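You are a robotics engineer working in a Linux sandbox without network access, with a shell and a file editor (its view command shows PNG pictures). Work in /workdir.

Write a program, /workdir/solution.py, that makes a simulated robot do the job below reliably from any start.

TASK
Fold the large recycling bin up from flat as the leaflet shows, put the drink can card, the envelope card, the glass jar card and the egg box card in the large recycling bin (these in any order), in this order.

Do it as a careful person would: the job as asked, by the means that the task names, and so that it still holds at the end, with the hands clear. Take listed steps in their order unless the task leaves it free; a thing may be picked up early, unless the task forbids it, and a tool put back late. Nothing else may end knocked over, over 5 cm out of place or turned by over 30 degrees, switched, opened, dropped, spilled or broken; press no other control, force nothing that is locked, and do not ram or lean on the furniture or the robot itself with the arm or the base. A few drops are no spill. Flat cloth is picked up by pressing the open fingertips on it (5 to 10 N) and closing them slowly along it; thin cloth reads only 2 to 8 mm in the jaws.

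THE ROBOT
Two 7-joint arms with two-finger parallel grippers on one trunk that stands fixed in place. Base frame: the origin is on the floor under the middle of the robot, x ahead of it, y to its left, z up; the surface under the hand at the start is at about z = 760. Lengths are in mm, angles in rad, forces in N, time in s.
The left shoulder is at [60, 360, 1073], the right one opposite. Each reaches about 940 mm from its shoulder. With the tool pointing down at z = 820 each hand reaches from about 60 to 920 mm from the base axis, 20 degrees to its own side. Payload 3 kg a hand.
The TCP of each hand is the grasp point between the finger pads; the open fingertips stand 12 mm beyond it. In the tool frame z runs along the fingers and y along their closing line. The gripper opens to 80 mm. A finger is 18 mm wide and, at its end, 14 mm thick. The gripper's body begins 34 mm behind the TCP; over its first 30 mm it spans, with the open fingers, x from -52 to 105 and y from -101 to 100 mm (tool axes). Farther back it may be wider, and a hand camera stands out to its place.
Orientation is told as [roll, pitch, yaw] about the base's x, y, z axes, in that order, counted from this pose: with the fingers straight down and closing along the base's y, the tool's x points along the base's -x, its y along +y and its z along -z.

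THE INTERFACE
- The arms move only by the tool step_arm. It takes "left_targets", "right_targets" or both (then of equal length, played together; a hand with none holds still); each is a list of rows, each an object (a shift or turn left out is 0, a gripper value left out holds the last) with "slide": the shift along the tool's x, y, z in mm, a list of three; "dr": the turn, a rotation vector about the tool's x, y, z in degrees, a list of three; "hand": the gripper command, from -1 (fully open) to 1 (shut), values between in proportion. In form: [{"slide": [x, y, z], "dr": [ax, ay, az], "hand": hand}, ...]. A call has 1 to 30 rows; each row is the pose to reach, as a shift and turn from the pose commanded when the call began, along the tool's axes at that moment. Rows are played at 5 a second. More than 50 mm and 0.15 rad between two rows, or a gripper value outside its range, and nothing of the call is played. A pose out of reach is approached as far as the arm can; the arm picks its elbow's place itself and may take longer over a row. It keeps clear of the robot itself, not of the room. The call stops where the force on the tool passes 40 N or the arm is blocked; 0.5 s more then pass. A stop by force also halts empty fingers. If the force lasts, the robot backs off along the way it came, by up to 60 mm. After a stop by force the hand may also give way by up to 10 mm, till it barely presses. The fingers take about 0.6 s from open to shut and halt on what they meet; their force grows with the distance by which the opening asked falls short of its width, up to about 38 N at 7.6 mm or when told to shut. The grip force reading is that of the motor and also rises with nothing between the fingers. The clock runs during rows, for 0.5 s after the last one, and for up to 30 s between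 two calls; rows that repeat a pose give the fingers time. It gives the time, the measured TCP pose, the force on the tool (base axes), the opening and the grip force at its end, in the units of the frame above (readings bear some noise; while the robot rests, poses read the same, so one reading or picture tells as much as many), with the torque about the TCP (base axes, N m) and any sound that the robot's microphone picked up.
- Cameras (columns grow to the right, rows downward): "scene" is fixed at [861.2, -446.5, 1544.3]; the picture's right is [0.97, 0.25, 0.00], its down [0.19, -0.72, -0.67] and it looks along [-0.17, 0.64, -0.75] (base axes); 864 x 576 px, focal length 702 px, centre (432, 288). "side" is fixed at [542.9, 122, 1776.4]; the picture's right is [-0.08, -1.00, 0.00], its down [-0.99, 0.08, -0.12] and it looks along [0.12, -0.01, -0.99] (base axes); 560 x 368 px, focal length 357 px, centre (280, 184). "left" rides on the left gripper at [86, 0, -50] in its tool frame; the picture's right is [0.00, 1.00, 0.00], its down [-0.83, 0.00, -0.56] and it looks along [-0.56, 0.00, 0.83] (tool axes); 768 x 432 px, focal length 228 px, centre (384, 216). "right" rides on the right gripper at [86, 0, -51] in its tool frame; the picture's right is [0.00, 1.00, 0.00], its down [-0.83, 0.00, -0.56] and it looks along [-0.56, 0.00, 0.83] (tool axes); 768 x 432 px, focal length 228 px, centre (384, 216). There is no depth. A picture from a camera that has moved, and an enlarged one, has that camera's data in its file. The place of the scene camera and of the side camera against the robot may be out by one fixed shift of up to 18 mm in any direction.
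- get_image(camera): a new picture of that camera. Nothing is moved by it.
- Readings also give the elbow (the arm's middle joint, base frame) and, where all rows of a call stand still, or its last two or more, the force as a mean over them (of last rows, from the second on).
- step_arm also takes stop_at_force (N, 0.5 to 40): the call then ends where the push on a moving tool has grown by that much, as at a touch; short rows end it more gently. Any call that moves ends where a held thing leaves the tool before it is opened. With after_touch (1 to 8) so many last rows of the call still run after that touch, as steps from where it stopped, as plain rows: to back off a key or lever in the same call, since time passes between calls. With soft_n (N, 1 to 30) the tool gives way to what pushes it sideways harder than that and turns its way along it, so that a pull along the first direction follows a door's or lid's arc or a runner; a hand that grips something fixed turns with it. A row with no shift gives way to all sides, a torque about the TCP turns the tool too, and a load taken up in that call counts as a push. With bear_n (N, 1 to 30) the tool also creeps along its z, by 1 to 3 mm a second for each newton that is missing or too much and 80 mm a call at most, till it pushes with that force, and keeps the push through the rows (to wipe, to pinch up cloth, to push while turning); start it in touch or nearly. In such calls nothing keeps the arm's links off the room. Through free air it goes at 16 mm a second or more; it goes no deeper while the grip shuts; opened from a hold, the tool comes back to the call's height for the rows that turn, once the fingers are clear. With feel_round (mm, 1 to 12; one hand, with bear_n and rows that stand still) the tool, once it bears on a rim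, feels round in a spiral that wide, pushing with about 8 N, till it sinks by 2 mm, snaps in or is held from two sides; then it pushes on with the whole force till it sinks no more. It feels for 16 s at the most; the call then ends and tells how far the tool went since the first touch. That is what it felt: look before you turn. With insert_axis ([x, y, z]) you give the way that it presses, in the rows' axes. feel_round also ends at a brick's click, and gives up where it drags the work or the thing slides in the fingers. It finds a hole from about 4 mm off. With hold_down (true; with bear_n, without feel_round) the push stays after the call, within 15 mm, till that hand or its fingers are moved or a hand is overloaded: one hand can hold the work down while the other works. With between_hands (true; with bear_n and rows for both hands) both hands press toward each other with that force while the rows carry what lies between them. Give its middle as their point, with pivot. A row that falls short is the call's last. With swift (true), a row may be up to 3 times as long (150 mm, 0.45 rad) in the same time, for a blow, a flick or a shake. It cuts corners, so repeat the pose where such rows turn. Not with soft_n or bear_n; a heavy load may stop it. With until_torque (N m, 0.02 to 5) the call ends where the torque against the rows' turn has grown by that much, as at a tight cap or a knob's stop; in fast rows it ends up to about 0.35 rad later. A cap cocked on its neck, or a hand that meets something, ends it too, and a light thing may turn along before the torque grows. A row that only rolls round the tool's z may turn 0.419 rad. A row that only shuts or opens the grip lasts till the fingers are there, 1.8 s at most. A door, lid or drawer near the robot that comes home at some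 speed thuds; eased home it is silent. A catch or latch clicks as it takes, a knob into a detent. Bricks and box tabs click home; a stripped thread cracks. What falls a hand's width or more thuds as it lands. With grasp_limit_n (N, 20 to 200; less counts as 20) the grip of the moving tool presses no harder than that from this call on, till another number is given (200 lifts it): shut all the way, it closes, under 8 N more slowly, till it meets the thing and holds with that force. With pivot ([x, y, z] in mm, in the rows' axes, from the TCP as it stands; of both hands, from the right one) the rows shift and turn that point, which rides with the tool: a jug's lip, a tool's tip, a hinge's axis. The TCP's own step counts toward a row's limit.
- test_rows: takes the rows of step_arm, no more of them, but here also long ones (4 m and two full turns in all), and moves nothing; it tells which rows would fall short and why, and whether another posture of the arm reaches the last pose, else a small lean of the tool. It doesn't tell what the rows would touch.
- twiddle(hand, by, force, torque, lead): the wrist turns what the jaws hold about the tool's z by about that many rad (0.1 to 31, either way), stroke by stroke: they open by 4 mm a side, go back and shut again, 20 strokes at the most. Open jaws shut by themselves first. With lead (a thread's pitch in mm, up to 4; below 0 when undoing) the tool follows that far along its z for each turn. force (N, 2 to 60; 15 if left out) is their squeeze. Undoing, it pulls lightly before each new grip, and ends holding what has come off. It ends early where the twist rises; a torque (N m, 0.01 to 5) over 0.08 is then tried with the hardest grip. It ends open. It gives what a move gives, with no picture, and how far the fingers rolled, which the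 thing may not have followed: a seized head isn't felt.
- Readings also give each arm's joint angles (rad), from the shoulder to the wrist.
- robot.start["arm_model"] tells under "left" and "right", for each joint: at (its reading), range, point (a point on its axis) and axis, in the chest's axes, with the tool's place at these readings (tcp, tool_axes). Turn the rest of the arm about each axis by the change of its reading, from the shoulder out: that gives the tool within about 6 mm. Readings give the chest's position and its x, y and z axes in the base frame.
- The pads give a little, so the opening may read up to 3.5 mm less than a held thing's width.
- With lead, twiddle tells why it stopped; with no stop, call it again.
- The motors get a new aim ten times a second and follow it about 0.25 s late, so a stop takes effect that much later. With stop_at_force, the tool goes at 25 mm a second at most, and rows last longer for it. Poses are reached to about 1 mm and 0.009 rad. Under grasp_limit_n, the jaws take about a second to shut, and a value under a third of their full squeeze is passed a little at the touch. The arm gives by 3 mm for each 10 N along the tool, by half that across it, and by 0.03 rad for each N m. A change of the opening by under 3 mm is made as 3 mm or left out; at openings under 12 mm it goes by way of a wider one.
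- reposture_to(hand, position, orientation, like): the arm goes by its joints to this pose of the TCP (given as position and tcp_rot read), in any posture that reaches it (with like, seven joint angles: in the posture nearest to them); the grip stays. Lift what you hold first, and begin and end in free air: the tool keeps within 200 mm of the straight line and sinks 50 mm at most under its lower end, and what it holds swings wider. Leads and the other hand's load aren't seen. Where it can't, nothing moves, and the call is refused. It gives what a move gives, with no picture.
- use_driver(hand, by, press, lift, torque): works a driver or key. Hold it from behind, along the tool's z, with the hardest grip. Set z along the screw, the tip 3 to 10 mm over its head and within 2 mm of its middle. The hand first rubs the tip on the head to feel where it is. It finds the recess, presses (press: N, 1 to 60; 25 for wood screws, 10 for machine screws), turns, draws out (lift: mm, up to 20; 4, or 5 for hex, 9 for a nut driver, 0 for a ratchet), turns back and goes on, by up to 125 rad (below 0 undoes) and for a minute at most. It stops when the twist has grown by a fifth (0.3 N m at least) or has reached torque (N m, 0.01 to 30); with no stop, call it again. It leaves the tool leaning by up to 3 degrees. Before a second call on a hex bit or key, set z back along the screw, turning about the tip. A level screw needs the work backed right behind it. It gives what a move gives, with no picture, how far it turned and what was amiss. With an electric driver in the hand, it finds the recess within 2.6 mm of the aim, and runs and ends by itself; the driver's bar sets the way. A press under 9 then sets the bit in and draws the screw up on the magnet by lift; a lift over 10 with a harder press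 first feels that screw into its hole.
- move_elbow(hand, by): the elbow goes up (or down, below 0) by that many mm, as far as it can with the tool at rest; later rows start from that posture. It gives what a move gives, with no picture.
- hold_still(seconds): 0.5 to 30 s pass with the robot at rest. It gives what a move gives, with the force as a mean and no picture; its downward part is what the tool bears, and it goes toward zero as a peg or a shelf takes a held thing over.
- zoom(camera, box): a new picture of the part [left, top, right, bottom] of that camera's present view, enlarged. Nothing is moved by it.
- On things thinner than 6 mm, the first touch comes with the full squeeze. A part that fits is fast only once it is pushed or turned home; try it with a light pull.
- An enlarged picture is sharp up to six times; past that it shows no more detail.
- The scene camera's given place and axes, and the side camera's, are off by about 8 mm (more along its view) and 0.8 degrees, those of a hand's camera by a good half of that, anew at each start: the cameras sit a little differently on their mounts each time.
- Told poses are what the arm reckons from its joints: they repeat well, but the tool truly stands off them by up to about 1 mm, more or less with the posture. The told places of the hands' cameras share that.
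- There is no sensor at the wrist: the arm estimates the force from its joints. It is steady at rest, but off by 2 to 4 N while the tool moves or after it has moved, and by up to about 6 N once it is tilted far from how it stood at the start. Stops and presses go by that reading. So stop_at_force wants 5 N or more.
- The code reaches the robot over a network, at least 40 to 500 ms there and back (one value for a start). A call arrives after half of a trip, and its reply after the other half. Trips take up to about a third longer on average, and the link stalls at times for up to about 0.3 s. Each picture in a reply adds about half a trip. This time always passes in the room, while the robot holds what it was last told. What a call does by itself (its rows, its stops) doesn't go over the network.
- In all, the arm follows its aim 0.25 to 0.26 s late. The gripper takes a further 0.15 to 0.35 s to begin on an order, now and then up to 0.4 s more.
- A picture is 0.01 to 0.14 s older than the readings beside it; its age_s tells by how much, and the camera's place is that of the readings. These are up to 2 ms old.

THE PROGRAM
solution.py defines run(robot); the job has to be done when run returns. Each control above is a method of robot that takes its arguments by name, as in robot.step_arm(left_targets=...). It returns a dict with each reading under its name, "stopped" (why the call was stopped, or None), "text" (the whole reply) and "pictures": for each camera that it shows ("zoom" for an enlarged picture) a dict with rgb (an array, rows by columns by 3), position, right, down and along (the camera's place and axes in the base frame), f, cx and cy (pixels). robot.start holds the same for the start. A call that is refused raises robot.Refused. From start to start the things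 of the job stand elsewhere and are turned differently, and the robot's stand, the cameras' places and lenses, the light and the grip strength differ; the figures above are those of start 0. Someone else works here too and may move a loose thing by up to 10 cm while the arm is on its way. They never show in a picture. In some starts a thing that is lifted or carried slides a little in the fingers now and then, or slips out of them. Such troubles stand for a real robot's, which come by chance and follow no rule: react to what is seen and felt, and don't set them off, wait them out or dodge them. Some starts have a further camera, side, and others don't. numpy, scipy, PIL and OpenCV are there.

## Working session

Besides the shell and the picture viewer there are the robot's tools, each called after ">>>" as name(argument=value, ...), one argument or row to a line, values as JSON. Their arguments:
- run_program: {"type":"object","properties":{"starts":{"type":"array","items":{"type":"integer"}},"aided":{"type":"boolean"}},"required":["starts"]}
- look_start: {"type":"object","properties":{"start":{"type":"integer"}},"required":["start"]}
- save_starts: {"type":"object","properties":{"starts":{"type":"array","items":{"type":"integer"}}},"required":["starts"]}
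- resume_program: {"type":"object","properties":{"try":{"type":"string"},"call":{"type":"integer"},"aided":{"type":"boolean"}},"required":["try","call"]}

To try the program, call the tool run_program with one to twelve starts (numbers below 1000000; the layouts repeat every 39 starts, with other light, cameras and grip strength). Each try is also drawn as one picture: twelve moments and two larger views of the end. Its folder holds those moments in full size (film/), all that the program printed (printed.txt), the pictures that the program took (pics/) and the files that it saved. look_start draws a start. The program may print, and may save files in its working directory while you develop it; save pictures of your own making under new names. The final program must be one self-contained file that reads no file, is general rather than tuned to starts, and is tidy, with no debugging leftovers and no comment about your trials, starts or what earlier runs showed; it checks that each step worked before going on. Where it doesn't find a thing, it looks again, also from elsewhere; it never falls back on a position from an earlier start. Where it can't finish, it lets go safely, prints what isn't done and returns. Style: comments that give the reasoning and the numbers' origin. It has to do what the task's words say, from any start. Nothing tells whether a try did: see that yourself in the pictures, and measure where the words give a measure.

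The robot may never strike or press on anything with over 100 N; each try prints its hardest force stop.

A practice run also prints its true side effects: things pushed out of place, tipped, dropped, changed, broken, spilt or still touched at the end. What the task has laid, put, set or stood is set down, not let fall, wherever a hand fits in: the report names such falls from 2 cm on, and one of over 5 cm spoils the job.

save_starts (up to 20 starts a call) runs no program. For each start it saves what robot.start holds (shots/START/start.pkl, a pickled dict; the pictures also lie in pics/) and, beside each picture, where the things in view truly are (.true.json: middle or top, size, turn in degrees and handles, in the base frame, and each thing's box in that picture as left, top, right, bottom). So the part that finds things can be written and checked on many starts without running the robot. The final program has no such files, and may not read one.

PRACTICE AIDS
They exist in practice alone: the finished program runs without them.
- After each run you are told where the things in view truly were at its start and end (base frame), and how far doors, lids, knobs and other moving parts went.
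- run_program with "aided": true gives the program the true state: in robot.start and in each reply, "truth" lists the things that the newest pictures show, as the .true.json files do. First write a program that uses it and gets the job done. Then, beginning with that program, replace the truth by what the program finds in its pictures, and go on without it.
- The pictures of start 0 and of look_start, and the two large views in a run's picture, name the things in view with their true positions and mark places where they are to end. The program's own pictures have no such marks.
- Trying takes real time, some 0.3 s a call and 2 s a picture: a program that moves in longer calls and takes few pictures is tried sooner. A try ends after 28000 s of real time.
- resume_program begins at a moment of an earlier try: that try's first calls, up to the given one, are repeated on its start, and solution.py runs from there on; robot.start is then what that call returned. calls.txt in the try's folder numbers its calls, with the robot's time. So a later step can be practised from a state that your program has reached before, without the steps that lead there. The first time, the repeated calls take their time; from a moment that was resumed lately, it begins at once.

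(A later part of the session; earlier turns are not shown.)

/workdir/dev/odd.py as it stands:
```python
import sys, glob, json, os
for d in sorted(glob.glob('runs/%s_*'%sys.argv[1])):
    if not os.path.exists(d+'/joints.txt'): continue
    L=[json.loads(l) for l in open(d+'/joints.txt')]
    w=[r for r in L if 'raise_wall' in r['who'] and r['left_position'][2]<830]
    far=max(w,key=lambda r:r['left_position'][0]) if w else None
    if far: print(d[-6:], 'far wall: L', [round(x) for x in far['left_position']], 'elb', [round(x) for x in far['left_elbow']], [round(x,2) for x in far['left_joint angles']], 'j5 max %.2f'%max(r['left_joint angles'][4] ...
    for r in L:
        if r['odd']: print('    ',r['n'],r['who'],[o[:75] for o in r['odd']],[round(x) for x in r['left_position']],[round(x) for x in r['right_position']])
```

```bash
cd /workdir; python3 dev/odd.py 098; cat runs/098_*/printed.txt; python3 dev/sheet.py 098 >/dev/null; cp dev/final_elbow.py solution.py; md5sum solution.py
```

```text
500142 far wall: L [802, 177, 777] elb [380, 350, 1135] [-0.1, 1.16, 0.54, 1.15, -0.62, 0.96, -1.08] j5 max -0.60 j7 -2.31..1.08
500147 far wall: L [657, 359, 774] elb [304, 480, 1253] [-0.63, 0.77, 0.61, 1.99, -0.77, 0.59, -1.11] j5 max -0.69 j7 -2.70..0.82
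500148 far wall: L [792, 166, 777] elb [379, 348, 1144] [-0.09, 1.13, 0.54, 1.2, -0.62, 0.93, -1.06] j5 max -0.61 j7 -2.29..1.08
500149 far wall: L [694, 244, 776] elb [339, 410, 1235] [-0.33, 0.83, 0.53, 1.8, -0.67, 0.66, -0.89] j5 max -0.61 j7 -2.48..1.12
500152 far wall: L [797, 295, 776] elb [370, 410, 1163] [-0.29, 1.07, 0.52, 1.32, -0.61, 0.87, -1.2] j5 max -0.59 j7 -2.51..0.89
500157 far wall: L [663, 232, 777] elb [331, 424, 1244] [-0.41, 0.8, 0.62, 1.91, -0.78, 0.64, -0.86] j5 max -0.68 j7 -2.46..1.14
500159 far wall: L [700, 183, 773] elb [351, 385, 1218] [-0.24, 0.89, 0.55, 1.71, -0.69, 0.7, -0.89] j5 max -0.62 j7 -2.38..1.17
500160 far wall: L [652, 227, 777] elb [328, 428, 1247] [-0.43, 0.8, 0.65, 1.95, -0.8, 0.64, -0.88] j5 max -0.73 j7 -2.44..1.14
500163 far wall: L [652, 184, 776] elb [336, 404, 1242] [-0.33, 0.81, 0.63, 1.91, -0.8, 0.65, -0.79] j5 max -0.69 j7 -2.35..1.23
500170 far wall: L [702, 226, 772] elb [347, 406, 1222] [-0.31, 0.87, 0.56, 1.75, -0.69, 0.69, -0.96] j5 max -0.63 j7 -2.69..1.07
500173 far wall: L [648, 242, 777] elb [323, 426, 1255] [-0.42, 0.76, 0.61, 1.98, -0.77, 0.61, -0.88] j5 max -0.66 j7 -2.44..1.11
500174 far wall: L [661, 214, 775] elb [334, 417, 1241] [-0.38, 0.81, 0.62, 1.9, -0.79, 0.65, -0.88] j5 max -0.68 j7 -2.61..1.14
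5628216a243f9c4561fee39e4b970981  solution.py
```

View /workdir/dev/sheet_098.png

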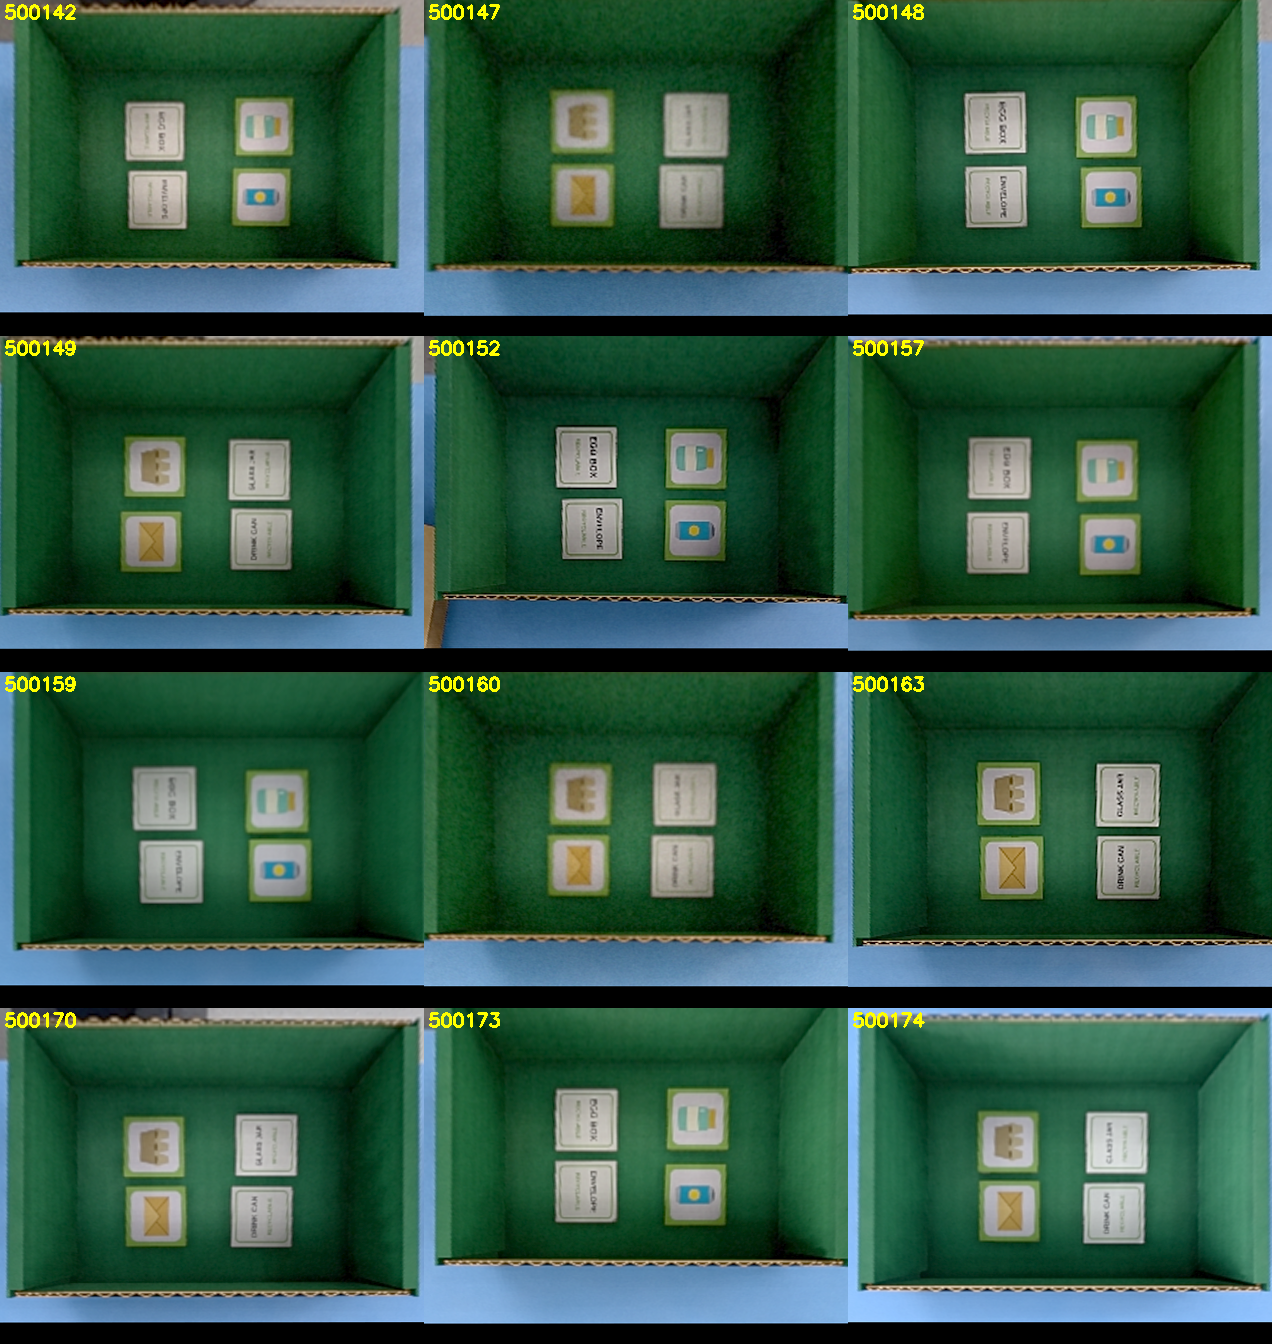

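>>> run_program(
  starts=[500175,500176,500177,500178,500179,500180,500182,500183,500184,500185,500189,500190],
)

```text
start 500175: the program ran to its end; ended at 582 s after 277 calls; force stops 3, the hardest at 40 N; side effects: none; picture: runs/099_start500175/film.png
truly, at the start (base frame, mm): large recycling bin middle [644.0, 284.0, 761.0], turned 23.0 degrees; drink can card middle [608.0, -171.0, 786.0], turned 82.0 degrees; large recycling bin top [642.0, 288.0, 762.0], turned 23.0 degrees; envelope card middle [621.0, -80.0, 786.0], turned 82.0 degrees; glass jar card middle [555.0, -140.0, 786.0], turned 82.0 degrees; egg box card middle [568.0, -49.0, 786.0], turned 82.0 degrees; glue tube card middle [562.0, -95.0, 786.0], turned 82.0 degrees; large recycling bin back wall middle [613.0, 357.0, 761.0], turned to 0.0 degrees (shut 90.0, open 0.0); large recycling bin left back ear middle [525.0, 318.0, 761.0], turned to 0.0 degrees (shut 90.0, open 0.0); tea bag card middle [614.0, -126.0, 786.0], turned 82.0 degrees; card holder middle [590.0, -99.0, 769.0], turned 82.0 degrees; large recycling bin left outer wall middle [548.0, 243.0, 761.0], turned to 0.0 degrees (shut 90.0, open 0.0); large recycling bin right back ear middle [702.0, 393.0, 761.0], turned to -0.0 degrees (shut 90.0, open 0.0); large recycling bin left wall top middle [519.0, 231.0, 761.0], turned to 0.0 degrees (shut 90.0, open 0.0); large recycling bin left inner wall middle [491.0, 220.0, 761.0], turned to 0.0 degrees (shut 90.0, open 0.0); sweet wrapper card middle [627.0, -34.0, 786.0], turned 82.0 degrees
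truly, at the end (base frame, mm): large recycling bin middle [496.0, 254.0, 761.0], turned -90.0 degrees; drink can card middle [515.0, 282.0, 763.0], turned 180.0 degrees; large recycling bin top [500.0, 254.0, 762.0], turned -90.0 degrees; envelope card middle [514.0, 226.0, 763.0], turned -180.0 degrees; glass jar card middle [477.0, 280.0, 763.0], turned -180.0 degrees; egg box card middle [479.0, 228.0, 763.0], turned 180.0 degrees; large recycling bin left wall top middle [496.0, 328.0, 818.0], turned to 91.0 degrees (shut 90.0, open 0.0); large recycling bin left front ear middle [467.0, 328.0, 788.0], turned to 89.4 degrees (shut 90.0, open 0.0); large recycling bin left outer wall middle [496.0, 330.0, 790.0], turned to 89.5 degrees (shut 90.0, open 0.0); large recycling bin left inner wall middle [496.0, 325.0, 790.0], turned to 88.3 degrees (shut 90.0, open 0.0); large recycling bin left back ear middle [524.0, 328.0, 788.0], turned to 89.4 degrees (shut 90.0, open 0.0); large recycling bin front wall middle [444.0, 254.0, 790.0], turned to 89.9 degrees (shut 90.0, open 0.0); large recycling bin back wall middle [547.0, 254.0, 790.0], turned to 90.0 degrees (shut 90.0, open 0.0); large recycling bin right wall top middle [496.0, 181.0, 818.0], turned to 91.7 degrees (shut 90.0, open 0.0); large recycling bin right front ear middle [467.0, 181.0, 788.0], turned to 89.4 degrees (shut 90.0, open 0.0); large recycling bin right inner wall middle [496.0, 183.0, 790.0], turned to 87.5 degrees (shut 90.0, open 0.0)
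truly, parts that move: large recycling bin back wall turns from 90 (shut) to 0 (open) degrees: 0 at the start, 0 to 152.7 on the way, 90 at the end; large recycling bin left back ear turns from 90 (shut) to 0 (open) degrees: 0 at the start, -27.5 to 172.1 on the way, 89.4 at the end; large recycling bin left outer wall turns from 90 (shut) to 0 (open) degrees: 0 at the start, -0.1 to 90.4 on the way, 89.5 at the end; large recycling bin right back ear turns from 90 (shut) to 0 (open) degrees: -0 at the start, -27.5 to 172.1 on the way, 89.4 at the end; large recycling bin left wall top turns from 90 (shut) to 0 (open) degrees: 0 at the start, -0.9 to 103.5 on the way, 91 at the end; large recycling bin left inner wall turns from 90 (shut) to 0 (open) degrees: 0 at the start, -0.1 to 101.7 on the way, 88.3 at the end; large recycling bin right outer wall turns from 90 (shut) to 0 (open) degrees: 0 at the start, 0 to 90.4 on the way, 89.5 at the end; large recycling bin front wall turns from 90 (shut) to 0 (open) degrees: 0 at the start, 0 to 154.2 on the way, 89.9 at the end

start 500176: the program ran to its end; ended at 515 s after 264 calls; force stops 0; side effects: none; picture: runs/099_start500176/film.png
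truly, at the start (base frame, mm): large recycling bin middle [640.0, 167.0, 761.0], turned -124.0 degrees; drink can card middle [544.0, -169.0, 786.0], turned 29.0 degrees; large recycling bin top [643.0, 164.0, 762.0], turned -124.0 degrees; envelope card middle [624.0, -125.0, 786.0], turned 29.0 degrees; glass jar card middle [537.0, -109.0, 786.0], turned 29.0 degrees; egg box card middle [618.0, -65.0, 786.0], turned 29.0 degrees; large recycling bin left front ear middle [630.0, 289.0, 761.0], turned to -0.0 degrees (shut 90.0, open 0.0); large recycling bin front wall middle [574.0, 211.0, 761.0], turned to 0.0 degrees (shut 90.0, open 0.0); large recycling bin left outer wall middle [699.0, 253.0, 761.0], turned to 0.0 degrees (shut 90.0, open 0.0); large recycling bin left wall top middle [716.0, 278.0, 761.0], turned to 0.0 degrees (shut 90.0, open 0.0); tea bag card middle [584.0, -147.0, 786.0], turned 29.0 degrees; large recycling bin left inner wall middle [733.0, 303.0, 761.0], turned to 0.0 degrees (shut 90.0, open 0.0); large recycling bin left back ear middle [758.0, 202.0, 761.0], turned to 0.0 degrees (shut 90.0, open 0.0); large recycling bin right front ear middle [522.0, 131.0, 761.0], turned to 0.0 degrees (shut 90.0, open 0.0); large recycling bin back wall middle [706.0, 122.0, 761.0], turned to 0.0 degrees (shut 90.0, open 0.0); glue tube card middle [577.0, -87.0, 786.0], turned 29.0 degrees
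truly, at the end (base frame, mm): 
truly, parts that move: large recycling bin left front ear turns from 90 (shut) to 0 (open) degrees: -0 at the start, -32.6 to 172 on the way, 89.4 at the end; large recycling bin front wall turns from 90 (shut) to 0 (open) degrees: 0 at the start, 0 to 154.8 on the way, 90.1 at the end; large recycling bin left outer wall turns from 90 (shut) to 0 (open) degrees: 0 at the start, 0 to 90.4 on the way, 89.5 at the end; large recycling bin left wall top turns from 90 (shut) to 0 (open) degrees: 0 at the start, 0 to 103.3 on the way, 91.2 at the end; large recycling bin left inner wall turns from 90 (shut) to 0 (open) degrees: 0 at the start, 0 to 94.4 on the way, 88.1 at the end; large recycling bin left back ear turns from 90 (shut) to 0 (open) degrees: 0 at the start, -27.5 to 172 on the way, 89.4 at the end; large recycling bin right front ear turns from 90 (shut) to 0 (open) degrees: 0 at the start, -32.5 to 172 on the way, 89.4 at the end; large recycling bin back wall turns from 90 (shut) to 0 (open) degrees: 0 at the start, 0 to 153.6 on the way, 89.9 at the end

start 500177: the program ran to its end; ended at 487 s after 244 calls; force stops 0; side effects: none; picture: runs/099_start500177/film.png
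truly, at the start (base frame, mm): large recycling bin middle [665.0, 274.0, 761.0], turned -113.0 degrees; drink can card middle [735.0, -119.0, 786.0], turned 140.0 degrees; large recycling bin top [669.0, 273.0, 762.0], turned -113.0 degrees; envelope card middle [665.0, -60.0, 786.0], turned 140.0 degrees; glass jar card middle [681.0, -147.0, 786.0], turned 140.0 degrees; egg box card middle [611.0, -88.0, 786.0], turned 140.0 degrees; glue tube card middle [646.0, -118.0, 786.0], turned 140.0 degrees; sweet wrapper card middle [630.0, -30.0, 786.0], turned 140.0 degrees; card holder middle [664.0, -96.0, 769.0], turned 140.0 degrees; tea bag card middle [700.0, -90.0, 786.0], turned 140.0 degrees; large recycling bin right front ear middle [556.0, 217.0, 761.0], turned to -0.0 degrees (shut 90.0, open 0.0); large recycling bin front wall middle [592.0, 306.0, 761.0], turned to -0.0 degrees (shut 90.0, open 0.0); large recycling bin right outer wall middle [624.0, 178.0, 761.0], turned to 0.0 degrees (shut 90.0, open 0.0); large recycling bin right wall top middle [612.0, 150.0, 761.0], turned to -0.0 degrees (shut 90.0, open 0.0); large recycling bin right inner wall middle [600.0, 122.0, 761.0], turned to -0.0 degrees (shut 90.0, open 0.0); large recycling bin right back ear middle [699.0, 156.0, 761.0], turned to -0.0 degrees (shut 90.0, open 0.0)
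truly, at the end (base frame, mm): 
truly, parts that move: large recycling bin right front ear turns from 90 (shut) to 0 (open) degrees: -0 at the start, -31.4 to 172 on the way, 89.4 at the end; large recycling bin front wall turns from 90 (shut) to 0 (open) degrees: -0 at the start, -0 to 154.5 on the way, 89.4 at the end; large recycling bin right outer wall turns from 90 (shut) to 0 (open) degrees: 0 at the start, -0.1 to 90.4 on the way, 89.5 at the end; large recycling bin right wall top turns from 90 (shut) to 0 (open) degrees: -0 at the start, -1 to 103.5 on the way, 91.2 at the end; large recycling bin right inner wall turns from 90 (shut) to 0 (open) degrees: -0 at the start, -0 to 93.5 on the way, 88.1 at the end; large recycling bin right back ear turns from 90 (shut) to 0 (open) degrees: -0 at the start, -27.5 to 172.1 on the way, 89.4 at the end; large recycling bin back wall turns from 90 (shut) to 0 (open) degrees: -0 at the start, -0 to 153.7 on the way, 90 at the end; large recycling bin left front ear turns from 90 (shut) to 0 (open) degrees: -0 at the start, -31.5 to 172 on the way, 89.4 at the end

start 500178: the program ran to its end; ended at 568 s after 275 calls; force stops 0; side effects: none; picture: runs/099_start500178/film.png
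truly, at the start (base frame, mm): large recycling bin middle [624.0, 191.0, 761.0], turned 154.0 degrees; drink can card middle [671.0, -257.0, 786.0], turned 55.0 degrees; large recycling bin top [622.0, 187.0, 762.0], turned 154.0 degrees; envelope card middle [725.0, -182.0, 786.0], turned 55.0 degrees; glass jar card middle [639.0, -206.0, 786.0], turned 55.0 degrees; egg box card middle [692.0, -131.0, 786.0], turned 55.0 degrees; large recycling bin front wall middle [659.0, 262.0, 761.0], turned to -0.0 degrees (shut 90.0, open 0.0); large recycling bin back wall middle [589.0, 119.0, 761.0], turned to -0.0 degrees (shut 90.0, open 0.0); large recycling bin right outer wall middle [530.0, 237.0, 761.0], turned to -0.0 degrees (shut 90.0, open 0.0); large recycling bin right front ear middle [572.0, 303.0, 761.0], turned to -0.0 degrees (shut 90.0, open 0.0); large recycling bin left outer wall middle [718.0, 145.0, 761.0], turned to 0.3 degrees (shut 90.0, open 0.0); large recycling bin left front ear middle [744.0, 219.0, 761.0], turned to 0.0 degrees (shut 90.0, open 0.0); large recycling bin right back ear middle [504.0, 163.0, 761.0], turned to -0.0 degrees (shut 90.0, open 0.0); large recycling bin right wall top middle [503.0, 250.0, 761.0], turned to -0.0 degrees (shut 90.0, open 0.0); large recycling bin left back ear middle [676.0, 79.0, 761.0], turned to 0.0 degrees (shut 90.0, open 0.0); large recycling bin left wall top middle [746.0, 132.0, 761.0], turned to 0.1 degrees (shut 90.0, open 0.0)
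truly, at the end (base frame, mm): large recycling bin middle [543.0, 215.0, 761.0], turned -90.0 degrees; drink can card middle [561.0, 241.0, 763.0], turned 180.0 degrees; large recycling bin top [547.0, 215.0, 762.0], turned -90.0 degrees; envelope card middle [561.0, 186.0, 763.0], turned 180.0 degrees; glass jar card middle [525.0, 242.0, 763.0], turned -180.0 degrees; egg box card middle [525.0, 186.0, 763.0], turned 179.0 degrees; large recycling bin left wall top middle [543.0, 288.0, 818.0], turned to 91.2 degrees (shut 90.0, open 0.0); large recycling bin left front ear middle [514.0, 288.0, 788.0], turned to 89.4 degrees (shut 90.0, open 0.0); large recycling bin left outer wall middle [543.0, 291.0, 790.0], turned to 89.5 degrees (shut 90.0, open 0.0); large recycling bin left inner wall middle [543.0, 285.0, 790.0], turned to 88.1 degrees (shut 90.0, open 0.0); large recycling bin left back ear middle [571.0, 288.0, 788.0], turned to 89.4 degrees (shut 90.0, open 0.0); large recycling bin front wall middle [492.0, 215.0, 790.0], turned to 90.0 degrees (shut 90.0, open 0.0)
truly, parts that move: large recycling bin front wall turns from 90 (shut) to 0 (open) degrees: -0 at the start, -0 to 153.9 on the way, 90 at the end; large recycling bin back wall turns from 90 (shut) to 0 (open) degrees: -0 at the start, -0 to 156 on the way, 90.1 at the end; large recycling bin right outer wall turns from 90 (shut) to 0 (open) degrees: -0 at the start, -0 to 90.4 on the way, 89.5 at the end; large recycling bin right front ear turns from 90 (shut) to 0 (open) degrees: -0 at the start, -28.2 to 172 on the way, 89.4 at the end; large recycling bin left outer wall turns from 90 (shut) to 0 (open) degrees: 0.3 at the start, -0.1 to 90.4 on the way, 89.5 at the end; large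 recycling bin left front ear turns from 90 (shut) to 0 (open) degrees: 0 at the start, -28.2 to 172 on the way, 89.4 at the end; large recycling bin right back ear turns from 90 (shut) to 0 (open) degrees: -0 at the start, -37.9 to 172 on the way, 89.4 at the end; large recycling bin right wall top turns from 90 (shut) to 0 (open) degrees: -0 at the start, -0.1 to 103.4 on the way, 91 at the end

start 500179: the program ran to its end; ended at 563 s after 286 calls; force stops 0; side effects: none; picture: runs/099_start500179/film.png
truly, at the start (base frame, mm): large recycling bin middle [620.0, 141.0, 761.0], turned 146.0 degrees; drink can card middle [576.0, -172.0, 786.0], turned -61.0 degrees; large recycling bin top [618.0, 138.0, 762.0], turned 146.0 degrees; envelope card middle [620.0, -253.0, 786.0], turned -61.0 degrees; glass jar card middle [636.0, -165.0, 786.0], turned -61.0 degrees; egg box card middle [680.0, -246.0, 786.0], turned -61.0 degrees; large recycling bin front wall middle [664.0, 208.0, 761.0], turned to -0.0 degrees (shut 90.0, open 0.0); large recycling bin right front ear middle [583.0, 259.0, 761.0], turned to -0.0 degrees (shut 90.0, open 0.0); large recycling bin right outer wall middle [533.0, 199.0, 761.0], turned to -0.0 degrees (shut 90.0, open 0.0); large recycling bin left front ear middle [743.0, 153.0, 761.0], turned to 0.0 degrees (shut 90.0, open 0.0); large recycling bin right wall top middle [507.0, 216.0, 761.0], turned to 0.0 degrees (shut 90.0, open 0.0); sweet wrapper card middle [642.0, -293.0, 786.0], turned -61.0 degrees; large recycling bin right inner wall middle [482.0, 233.0, 761.0], turned to 0.0 degrees (shut 90.0, open 0.0); large recycling bin left outer wall middle [707.0, 83.0, 761.0], turned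 to 0.1 degrees (shut 90.0, open 0.0); large recycling bin back wall middle [576.0, 75.0, 761.0], turned to -0.0 degrees (shut 90.0, open 0.0); tea bag card middle [598.0, -212.0, 786.0], turned -61.0 degrees
truly, at the end (base frame, mm): 
truly, parts that move: large recycling bin front wall turns from 90 (shut) to 0 (open) degrees: -0 at the start, -0 to 154.9 on the way, 90 at the end; large recycling bin right front ear turns from 90 (shut) to 0 (open) degrees: -0 at the start, -32.6 to 172.1 on the way, 89.4 at the end; large recycling bin right outer wall turns from 90 (shut) to 0 (open) degrees: -0 at the start, -0 to 90.4 on the way, 89.5 at the end; large recycling bin left front ear turns from 90 (shut) to 0 (open) degrees: 0 at the start, -32.7 to 172.1 on the way, 89.4 at the end; large recycling bin right wall top turns from 90 (shut) to 0 (open) degrees: 0 at the start, 0 to 103.5 on the way, 91.5 at the end; large recycling bin right inner wall turns from 90 (shut) to 0 (open) degrees: 0 at the start, 0 to 99.6 on the way, 87.8 at the end; large recycling bin left outer wall turns from 90 (shut) to 0 (open) degrees: 0.1 at the start, -0.1 to 90.4 on the way, 89.5 at the end; large recycling bin back wall turns from 90 (shut) to 0 (open) degrees: -0 at the start, -0 to 153.4 on the way, 90.4 at the end

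start 500180: the program ran to its end; ended at 576 s after 253 calls; force stops 0; side effects: none; picture: runs/099_start500180/film.png
truly, at the start (base frame, mm): large recycling bin middle [752.0, 119.0, 761.0], turned -80.0 degrees; drink can card middle [637.0, -321.0, 786.0], turned 7.0 degrees; large recycling bin top [756.0, 120.0, 762.0], turned -80.0 degrees; envelope card middle [728.0, -310.0, 786.0], turned 7.0 degrees; glass jar card middle [653.0, -262.0, 786.0], turned 7.0 degrees; egg box card middle [744.0, -252.0, 786.0], turned 7.0 degrees; large recycling bin left front ear middle [659.0, 199.0, 761.0], turned to -0.0 degrees (shut 90.0, open 0.0); large recycling bin front wall middle [674.0, 105.0, 761.0], turned to -0.0 degrees (shut 90.0, open 0.0); large recycling bin left outer wall middle [734.0, 222.0, 761.0], turned to 0.0 degrees (shut 90.0, open 0.0); large recycling bin left wall top middle [728.0, 252.0, 761.0], turned to -0.0 degrees (shut 90.0, open 0.0); large recycling bin left inner wall middle [723.0, 282.0, 761.0], turned to -0.0 degrees (shut 90.0, open 0.0); large recycling bin right front ear middle [692.0, 11.0, 761.0], turned to -0.0 degrees (shut 90.0, open 0.0); large recycling bin left back ear middle [812.0, 227.0, 761.0], turned to 0.0 degrees (shut 90.0, open 0.0); large recycling bin right outer wall middle [770.0, 16.0, 761.0], turned to 0.0 degrees (shut 90.0, open 0.0); large recycling bin back wall middle [830.0, 133.0, 761.0], turned to -0.0 degrees (shut 90.0, open 0.0); large recycling bin right wall top middle [776.0, -14.0, 761.0], turned to -0.0 degrees (shut 90.0, open 0.0)
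truly, at the end (base frame, mm): 
truly, parts that move: large recycling bin left front ear turns from 90 (shut) to 0 (open) degrees: -0 at the start, -27.5 to 172.1 on the way, 89.4 at the end; large recycling bin front wall turns from 90 (shut) to 0 (open) degrees: -0 at the start, -0 to 153.5 on the way, 89.9 at the end; large recycling bin left outer wall turns from 90 (shut) to 0 (open) degrees: 0 at the start, 0 to 90.5 on the way, 89.5 at the end; large recycling bin left wall top turns from 90 (shut) to 0 (open) degrees: -0 at the start, -0 to 103.5 on the way, 92.7 at the end; large recycling bin left inner wall turns from 90 (shut) to 0 (open) degrees: -0 at the start, -0 to 104.6 on the way, 86.5 at the end; large recycling bin right front ear turns from 90 (shut) to 0 (open) degrees: -0 at the start, -27.5 to 172.1 on the way, 89.4 at the end; large recycling bin left back ear turns from 90 (shut) to 0 (open) degrees: 0 at the start, -27.5 to 172.1 on the way, 89.4 at the end; large recycling bin right outer wall turns from 90 (shut) to 0 (open) degrees: 0 at the start, -0.3 to 90.5 on the way, 89.5 at the end

start 500182: the program ran to its end; ended at 493 s after 249 calls; force stops 0; side effects: none; picture: runs/099_start500182/film.png
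truly, at the start (base frame, mm): large recycling bin middle [633.0, 70.0, 762.0], turned -144.0 degrees; drink can card middle [509.0, -295.0, 786.0], turned 47.0 degrees; large recycling bin top [635.0, 67.0, 763.0], turned -144.0 degrees; envelope card middle [572.0, -228.0, 786.0], turned 47.0 degrees; glass jar card middle [484.0, -240.0, 786.0], turned 47.0 degrees; egg box card middle [547.0, -173.0, 786.0], turned 47.0 degrees; large recycling bin right front ear middle [510.0, 76.0, 761.0], turned to 0.1 degrees (shut 90.0, open 0.0); tea bag card middle [540.0, -262.0, 786.0], turned 47.0 degrees; large recycling bin front wall middle [586.0, 134.0, 762.0], turned to 0.0 degrees (shut 90.0, open 0.0); glue tube card middle [515.0, -206.0, 786.0], turned 47.0 degrees; large recycling bin right outer wall middle [549.0, 8.0, 761.0], turned to 0.3 degrees (shut 90.0, open 0.0); card holder middle [536.0, -226.0, 769.0], turned 47.0 degrees; large recycling bin right wall top middle [524.0, -10.0, 761.0], turned to 0.0 degrees (shut 90.0, open 0.0); large recycling bin left front ear middle [664.0, 189.0, 763.0], turned to -0.0 degrees (shut 90.0, open 0.0); large recycling bin right inner wall middle [499.0, -28.0, 761.0], turned to 0.0 degrees (shut 90.0, open 0.0); sweet wrapper card middle [604.0, -195.0, 786.0], turned 47.0 degrees
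truly, at the end (base frame, mm): 
truly, parts that move: large recycling bin right front ear turns from 90 (shut) to 0 (open) degrees: 0.1 at the start, -28.1 to 172.1 on the way, 89.4 at the end; large recycling bin front wall turns from 90 (shut) to 0 (open) degrees: 0 at the start, 0 to 153.8 on the way, 90 at the end; large recycling bin right outer wall turns from 90 (shut) to 0 (open) degrees: 0.3 at the start, -0.9 to 90.4 on the way, 89.5 at the end; large recycling bin right wall top turns from 90 (shut) to 0 (open) degrees: 0 at the start, -1 to 103.4 on the way, 91.2 at the end; large recycling bin left front ear turns from 90 (shut) to 0 (open) degrees: -0 at the start, -28.1 to 172.1 on the way, 89.4 at the end; large recycling bin right inner wall turns from 90 (shut) to 0 (open) degrees: 0 at the start, -0.1 to 92.7 on the way, 88.1 at the end; large recycling bin right back ear turns from 90 (shut) to 0 (open) degrees: 0 at the start, -33.1 to 172.1 on the way, 89.4 at the end; large recycling bin left outer wall turns from 90 (shut) to 0 (open) degrees: 0.5 at the start, 0 to 90.4 on the way, 89.5 at the end

start 500183: the program ran to its end; ended at 495 s after 262 calls; force stops 0; side effects: none; picture: runs/099_start500183/film.png
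truly, at the start (base frame, mm): large recycling bin middle [668.0, 218.0, 761.0], turned 108.0 degrees; drink can card middle [640.0, -278.0, 786.0], turned 114.0 degrees; large recycling bin top [664.0, 217.0, 762.0], turned 108.0 degrees; envelope card middle [602.0, -194.0, 786.0], turned 114.0 degrees; glass jar card middle [580.0, -280.0, 786.0], turned 114.0 degrees; egg box card middle [542.0, -197.0, 786.0], turned 114.0 degrees; large recycling bin back wall middle [592.0, 194.0, 761.0], turned to -0.0 degrees (shut 90.0, open 0.0); large recycling bin left back ear middle [623.0, 103.0, 761.0], turned to 0.0 degrees (shut 90.0, open 0.0); large recycling bin right back ear middle [565.0, 285.0, 761.0], turned to -0.0 degrees (shut 90.0, open 0.0); large recycling bin left outer wall middle [699.0, 118.0, 761.0], turned to 0.0 degrees (shut 90.0, open 0.0); tea bag card middle [621.0, -236.0, 786.0], turned 114.0 degrees; large recycling bin right outer wall middle [636.0, 317.0, 761.0], turned to 0.0 degrees (shut 90.0, open 0.0); glue tube card middle [561.0, -238.0, 786.0], turned 114.0 degrees; large recycling bin left wall top middle [709.0, 89.0, 761.0], turned to -0.0 degrees (shut 90.0, open 0.0); large recycling bin right wall top middle [627.0, 347.0, 761.0], turned to -0.0 degrees (shut 90.0, open 0.0); large recycling bin front wall middle [744.0, 242.0, 761.0], turned to -0.0 degrees (shut 90.0, open 0.0)
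truly, at the end (base frame, mm): large recycling bin middle [542.0, 221.0, 761.0], turned -90.0 degrees; drink can card middle [559.0, 253.0, 763.0], turned -180.0 degrees; large recycling bin top [546.0, 221.0, 762.0], turned -90.0 degrees; envelope card middle [559.0, 197.0, 763.0], turned -179.0 degrees; glass jar card middle [522.0, 250.0, 763.0], turned 180.0 degrees; egg box card middle [523.0, 196.0, 763.0], turned -179.0 degrees; large recycling bin left wall top middle [542.0, 294.0, 818.0], turned to 91.1 degrees (shut 90.0, open 0.0); large recycling bin left front ear middle [513.0, 294.0, 788.0], turned to 89.4 degrees (shut 90.0, open 0.0); large recycling bin left outer wall middle [542.0, 297.0, 790.0], turned to 89.5 degrees (shut 90.0, open 0.0); large recycling bin left inner wall middle [542.0, 291.0, 790.0], turned to 88.1 degrees (shut 90.0, open 0.0); large recycling bin left back ear middle [571.0, 294.0, 788.0], turned to 89.4 degrees (shut 90.0, open 0.0); large recycling bin front wall middle [491.0, 220.0, 790.0], turned to 90.1 degrees (shut 90.0, open 0.0); glue tube card middle [563.0, -238.0, 786.0], turned 115.0 degrees; large recycling bin back wall middle [593.0, 221.0, 790.0], turned to 90.3 degrees (shut 90.0, open 0.0)
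truly, parts that move: large recycling bin back wall turns from 90 (shut) to 0 (open) degrees: -0 at the start, -0 to 155.5 on the way, 90.3 at the end; large recycling bin left back ear turns from 90 (shut) to 0 (open) degrees: 0 at the start, -35.9 to 172.1 on the way, 89.4 at the end; large recycling bin right back ear turns from 90 (shut) to 0 (open) degrees: -0 at the start, -35.9 to 172.1 on the way, 89.4 at the end; large recycling bin left outer wall turns from 90 (shut) to 0 (open) degrees: 0 at the start, -0.1 to 90.4 on the way, 89.5 at the end; large recycling bin right outer wall turns from 90 (shut) to 0 (open) degrees: 0 at the start, 0 to 90.4 on the way, 89.5 at the end; large recycling bin left wall top turns from 90 (shut) to 0 (open) degrees: -0 at the start, -0.9 to 103.3 on the way, 91.1 at the end; large recycling bin right wall top turns from 90 (shut) to 0 (open) degrees: -0 at the start, -0 to 103.6 on the way, 90.7 at the end; large recycling bin front wall turns from 90 (shut) to 0 (open) degrees: -0 at the start, -0 to 153.9 on the way, 90.1 at the end

start 500184: the program ran to its end; ended at 440 s after 234 calls; force stops 0; side effects: none; picture: runs/099_start500184/film.png
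truly, at the start (base frame, mm): large recycling bin middle [606.0, 244.0, 761.0], turned 94.0 degrees; drink can card middle [600.0, -42.0, 786.0], turned -131.0 degrees; large recycling bin top [602.0, 244.0, 762.0], turned 94.0 degrees; envelope card middle [540.0, -112.0, 786.0], turned -131.0 degrees; glass jar card middle [627.0, -97.0, 786.0], turned -131.0 degrees; egg box card middle [567.0, -166.0, 786.0], turned -131.0 degrees; large recycling bin right back ear middle [521.0, 334.0, 761.0], turned to -0.0 degrees (shut 90.0, open 0.0); large recycling bin back wall middle [527.0, 238.0, 761.0], turned to -0.0 degrees (shut 90.0, open 0.0); large recycling bin right outer wall middle [598.0, 349.0, 761.0], turned to 0.0 degrees (shut 90.0, open 0.0); large recycling bin right wall top middle [596.0, 379.0, 761.0], turned to -0.0 degrees (shut 90.0, open 0.0); large recycling bin right inner wall middle [594.0, 409.0, 761.0], turned to -0.0 degrees (shut 90.0, open 0.0); glue tube card middle [597.0, -131.0, 786.0], turned -131.0 degrees; large recycling bin right front ear middle [676.0, 345.0, 761.0], turned to -0.0 degrees (shut 90.0, open 0.0); large recycling bin left back ear middle [536.0, 143.0, 761.0], turned to 0.0 degrees (shut 90.0, open 0.0); sweet wrapper card middle [510.0, -147.0, 786.0], turned -131.0 degrees; large recycling bin front wall middle [685.0, 250.0, 761.0], turned to -0.0 degrees (shut 90.0, open 0.0)
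truly, at the end (base frame, mm): large recycling bin middle [497.0, 256.0, 761.0], turned -90.0 degrees; drink can card middle [516.0, 281.0, 763.0], turned -1.0 degrees; large recycling bin top [501.0, 255.0, 762.0], turned -90.0 degrees; envelope card middle [515.0, 226.0, 763.0], turned 0.0 degrees; glass jar card middle [479.0, 281.0, 763.0], turned 0.0 degrees; egg box card middle [478.0, 226.0, 763.0], turned 0.0 degrees; large recycling bin left wall top middle [497.0, 329.0, 818.0], turned to 90.9 degrees (shut 90.0, open 0.0); large recycling bin left front ear middle [468.0, 329.0, 788.0], turned to 89.4 degrees (shut 90.0, open 0.0); large recycling bin left outer wall middle [497.0, 332.0, 790.0], turned to 89.5 degrees (shut 90.0, open 0.0); large recycling bin left inner wall middle [497.0, 326.0, 790.0], turned to 88.3 degrees (shut 90.0, open 0.0); large recycling bin left back ear middle [526.0, 329.0, 788.0], turned to 89.4 degrees (shut 90.0, open 0.0); large recycling bin front wall middle [446.0, 256.0, 790.0], turned to 90.2 degrees (shut 90.0, open 0.0); large recycling bin back wall middle [548.0, 255.0, 790.0], turned to 90.1 degrees (shut 90.0, open 0.0); large recycling bin right wall top middle [497.0, 182.0, 818.0], turned to 91.0 degrees (shut 90.0, open 0.0); large recycling bin right front ear middle [468.0, 182.0, 788.0], turned to 89.4 degrees (shut 90.0, open 0.0); large recycling bin right inner wall middle [497.0, 185.0, 790.0], turned to 88.3 degrees (shut 90.0, open 0.0)
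truly, parts that move: large recycling bin right back ear turns from 90 (shut) to 0 (open) degrees: -0 at the start, -33.8 to 172.1 on the way, 89.4 at the end; large recycling bin back wall turns from 90 (shut) to 0 (open) degrees: -0 at the start, -0 to 155.1 on the way, 90.1 at the end; large recycling bin right outer wall turns from 90 (shut) to 0 (open) degrees: 0 at the start, 0 to 90.4 on the way, 89.5 at the end; large recycling bin right wall top turns from 90 (shut) to 0 (open) degrees: -0 at the start, -0 to 103.2 on the way, 91 at the end; large recycling bin right inner wall turns from 90 (shut) to 0 (open) degrees: -0 at the start, -0 to 101.9 on the way, 88.3 at the end; large recycling bin right front ear turns from 90 (shut) to 0 (open) degrees: -0 at the start, -28.8 to 172.1 on the way, 89.4 at the end; large recycling bin left back ear turns from 90 (shut) to 0 (open) degrees: 0 at the start, -33.8 to 172.1 on the way, 89.4 at the end; large recycling bin front wall turns from 90 (shut) to 0 (open) degrees: -0 at the start, -0 to 154 on the way, 90.2 at the end

start 500185: the program ran to its end; ended at 557 s after 258 calls; force stops 0; side effects: none; picture: runs/099_start500185/film.png
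truly, at the start (base frame, mm): large recycling bin middle [729.0, 167.0, 761.0], turned 99.0 degrees; drink can card middle [782.0, -158.0, 786.0], turned 131.0 degrees; large recycling bin top [725.0, 167.0, 762.0], turned 99.0 degrees; envelope card middle [722.0, -89.0, 786.0], turned 131.0 degrees; glass jar card middle [725.0, -177.0, 786.0], turned 131.0 degrees; egg box card middle [665.0, -108.0, 786.0], turned 131.0 degrees; glue tube card middle [695.0, -143.0, 786.0], turned 131.0 degrees; card holder middle [716.0, -124.0, 769.0], turned 131.0 degrees; tea bag card middle [752.0, -123.0, 786.0], turned 131.0 degrees; large recycling bin back wall middle [650.0, 155.0, 761.0], turned to -0.0 degrees (shut 90.0, open 0.0); large recycling bin right back ear middle [637.0, 249.0, 761.0], turned to -0.0 degrees (shut 90.0, open 0.0); sweet wrapper card middle [692.0, -54.0, 786.0], turned 131.0 degrees; large recycling bin left back ear middle [667.0, 61.0, 761.0], turned to 0.0 degrees (shut 90.0, open 0.0); large recycling bin right outer wall middle [712.0, 271.0, 761.0], turned to 0.0 degrees (shut 90.0, open 0.0); large recycling bin right wall top middle [707.0, 301.0, 761.0], turned to -0.0 degrees (shut 90.0, open 0.0); large recycling bin right inner wall middle [702.0, 331.0, 761.0], turned to -0.0 degrees (shut 90.0, open 0.0)
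truly, at the end (base frame, mm): large recycling bin middle [595.0, 174.0, 761.0], turned -90.0 degrees; drink can card middle [611.0, 199.0, 763.0], turned -180.0 degrees; large recycling bin top [599.0, 174.0, 762.0], turned -90.0 degrees; envelope card middle [612.0, 148.0, 763.0], turned -180.0 degrees; glass jar card middle [577.0, 201.0, 763.0], turned -180.0 degrees; egg box card middle [577.0, 145.0, 763.0], turned -180.0 degrees; large recycling bin left wall top middle [595.0, 248.0, 818.0], turned to 90.8 degrees (shut 90.0, open 0.0); large recycling bin left front ear middle [566.0, 248.0, 788.0], turned to 89.4 degrees (shut 90.0, open 0.0); large recycling bin left outer wall middle [595.0, 250.0, 790.0], turned to 89.5 degrees (shut 90.0, open 0.0); large recycling bin left inner wall middle [595.0, 245.0, 790.0], turned to 88.5 degrees (shut 90.0, open 0.0)
truly, parts that move: large recycling bin back wall turns from 90 (shut) to 0 (open) degrees: -0 at the start, -0 to 154.1 on the way, 89.8 at the end; large recycling bin right back ear turns from 90 (shut) to 0 (open) degrees: -0 at the start, -29.5 to 172.1 on the way, 89.4 at the end; large recycling bin left back ear turns from 90 (shut) to 0 (open) degrees: 0 at the start, -29.4 to 172.1 on the way, 89.4 at the end; large recycling bin right outer wall turns from 90 (shut) to 0 (open) degrees: 0 at the start, 0 to 90.4 on the way, 89.5 at the end; large recycling bin right wall top turns from 90 (shut) to 0 (open) degrees: -0 at the start, -0 to 103.4 on the way, 91.3 at the end; large recycling bin right inner wall turns from 90 (shut) to 0 (open) degrees: -0 at the start, -0 to 96.3 on the way, 88 at the end; large recycling bin left outer wall turns from 90 (shut) to 0 (open) degrees: 0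 at the start, -0.1 to 90.4 on the way, 89.5 at the end; large recycling bin left wall top turns from 90 (shut) to 0 (open) degrees: -0 at the start, -0.9 to 103.2 on the way, 90.8 at the end

start 500189: the program ran to its end; ended at 486 s after 249 calls; force stops 0; side effects: none; picture: runs/099_start500189/film.png
truly, at the start (base frame, mm): large recycling bin middle [710.0, 204.0, 761.0], turned 114.0 degrees; drink can card middle [598.0, -216.0, 786.0], turned -70.0 degrees; large recycling bin top [707.0, 202.0, 762.0], turned 114.0 degrees; envelope card middle [629.0, -303.0, 786.0], turned -70.0 degrees; glass jar card middle [659.0, -219.0, 786.0], turned -70.0 degrees; egg box card middle [689.0, -306.0, 786.0], turned -70.0 degrees; sweet wrapper card middle [644.0, -346.0, 786.0], turned -70.0 degrees; tea bag card middle [614.0, -260.0, 786.0], turned -70.0 degrees; large recycling bin back wall middle [638.0, 172.0, 761.0], turned to -0.0 degrees (shut 90.0, open 0.0); large recycling bin right back ear middle [600.0, 260.0, 761.0], turned to -0.0 degrees (shut 90.0, open 0.0); glue tube card middle [674.0, -263.0, 786.0], turned -70.0 degrees; card holder middle [648.0, -272.0, 769.0], turned -70.0 degrees; large recycling bin right outer wall middle [668.0, 299.0, 761.0], turned to 0.0 degrees (shut 90.0, open 0.0); large recycling bin left back ear middle [678.0, 85.0, 761.0], turned to 0.0 degrees (shut 90.0, open 0.0); large recycling bin right wall top middle [655.0, 328.0, 761.0], turned to -0.0 degrees (shut 90.0, open 0.0); large recycling bin right inner wall middle [643.0, 355.0, 761.0], turned to -0.0 degrees (shut 90.0, open 0.0)
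truly, at the end (base frame, mm): 
truly, parts that move: large recycling bin back wall turns from 90 (shut) to 0 (open) degrees: -0 at the start, -0 to 154 on the way, 90.3 at the end; large recycling bin right back ear turns from 90 (shut) to 0 (open) degrees: -0 at the start, -28.9 to 172 on the way, 89.4 at the end; large recycling bin right outer wall turns from 90 (shut) to 0 (open) degrees: 0 at the start, 0 to 90.4 on the way, 89.5 at the end; large recycling bin left back ear turns from 90 (shut) to 0 (open) degrees: 0 at the start, -28.9 to 172 on the way, 89.4 at the end; large recycling bin right wall top turns from 90 (shut) to 0 (open) degrees: -0 at the start, -0 to 103.7 on the way, 91.1 at the end; large recycling bin right inner wall turns from 90 (shut) to 0 (open) degrees: -0 at the start, -0 to 96.6 on the way, 88.2 at the end; large recycling bin right front ear turns from 90 (shut) to 0 (open) degrees: -0 at the start, -28 to 172 on the way, 89.4 at the end; large recycling bin left outer wall turns from 90 (shut) to 0 (open) degrees: 0 at the start, -0.1 to 90.4 on the way, 89.5 at the end

start 500190: the program ran to its end; ended at 507 s after 261 calls; force stops 0; side effects: none; picture: runs/099_start500190/film.png
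truly, at the start (base frame, mm): large recycling bin middle [738.0, 172.0, 762.0], turned 120.0 degrees; drink can card middle [637.0, -140.0, 786.0], turned -80.0 degrees; large recycling bin top [735.0, 170.0, 763.0], turned 120.0 degrees; envelope card middle [654.0, -230.0, 786.0], turned -80.0 degrees; glass jar card middle [697.0, -152.0, 786.0], turned -80.0 degrees; egg box card middle [713.0, -243.0, 786.0], turned -80.0 degrees; sweet wrapper card middle [662.0, -275.0, 786.0], turned -80.0 degrees; tea bag card middle [646.0, -185.0, 786.0], turned -80.0 degrees; card holder middle [677.0, -203.0, 769.0], turned -80.0 degrees; glue tube card middle [705.0, -198.0, 786.0], turned -80.0 degrees; large recycling bin right back ear middle [622.0, 215.0, 761.0], turned to 0.1 degrees (shut 90.0, open 0.0); large recycling bin right inner wall middle [654.0, 314.0, 762.0], turned to 0.0 degrees (shut 90.0, open 0.0); large recycling bin right wall top middle [669.0, 288.0, 762.0], turned to 0.0 degrees (shut 90.0, open 0.0); large recycling bin right outer wall middle [685.0, 262.0, 762.0], turned to -0.0 degrees (shut 90.0, open 0.0); large recycling bin back wall middle [669.0, 131.0, 762.0], turned to 0.1 degrees (shut 90.0, open 0.0); large recycling bin right front ear middle [757.0, 294.0, 763.0], turned to -0.0 degrees (shut 90.0, open 0.0)
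truly, at the end (base frame, mm): large recycling bin middle [594.0, 171.0, 761.0], turned -90.0 degrees; drink can card middle [609.0, 199.0, 763.0], turned 0.0 degrees; large recycling bin top [598.0, 171.0, 762.0], turned -90.0 degrees; envelope card middle [612.0, 144.0, 763.0], turned 0.0 degrees; glass jar card middle [574.0, 197.0, 763.0], turned 0.0 degrees; egg box card middle [574.0, 143.0, 763.0], turned 0.0 degrees; large recycling bin left wall top middle [594.0, 245.0, 818.0], turned to 90.6 degrees (shut 90.0, open 0.0); large recycling bin left front ear middle [565.0, 245.0, 788.0], turned to 89.4 degrees (shut 90.0, open 0.0); large recycling bin left outer wall middle [594.0, 247.0, 790.0], turned to 89.5 degrees (shut 90.0, open 0.0); large recycling bin left inner wall middle [594.0, 242.0, 790.0], turned to 88.7 degrees (shut 90.0, open 0.0)
truly, parts that move: large recycling bin right back ear turns from 90 (shut) to 0 (open) degrees: 0.1 at the start, -28.2 to 172.1 on the way, 89.4 at the end; large recycling bin right inner wall turns from 90 (shut) to 0 (open) degrees: 0 at the start, 0 to 105.4 on the way, 88.4 at the end; large recycling bin right wall top turns from 90 (shut) to 0 (open) degrees: 0 at the start, 0 to 103.6 on the way, 90.9 at the end; large recycling bin right outer wall turns from 90 (shut) to 0 (open) degrees: -0 at the start, -0 to 90.4 on the way, 89.5 at the end; large recycling bin back wall turns from 90 (shut) to 0 (open) degrees: 0.1 at the start, 0.1 to 153.8 on the way, 90.2 at the end; large recycling bin right front ear turns from 90 (shut) to 0 (open) degrees: -0 at the start, -27.5 to 172.1 on the way, 89.4 at the end; large recycling bin left back ear turns from 90 (shut) to 0 (open) degrees: -0 at the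 start, -28.2 to 172.1 on the way, 89.4 at the end; large recycling bin left outer wall turns from 90 (shut) to 0 (open) degrees: -0 at the start, -0.1 to 90.4 on the way, 89.5 at the end
```

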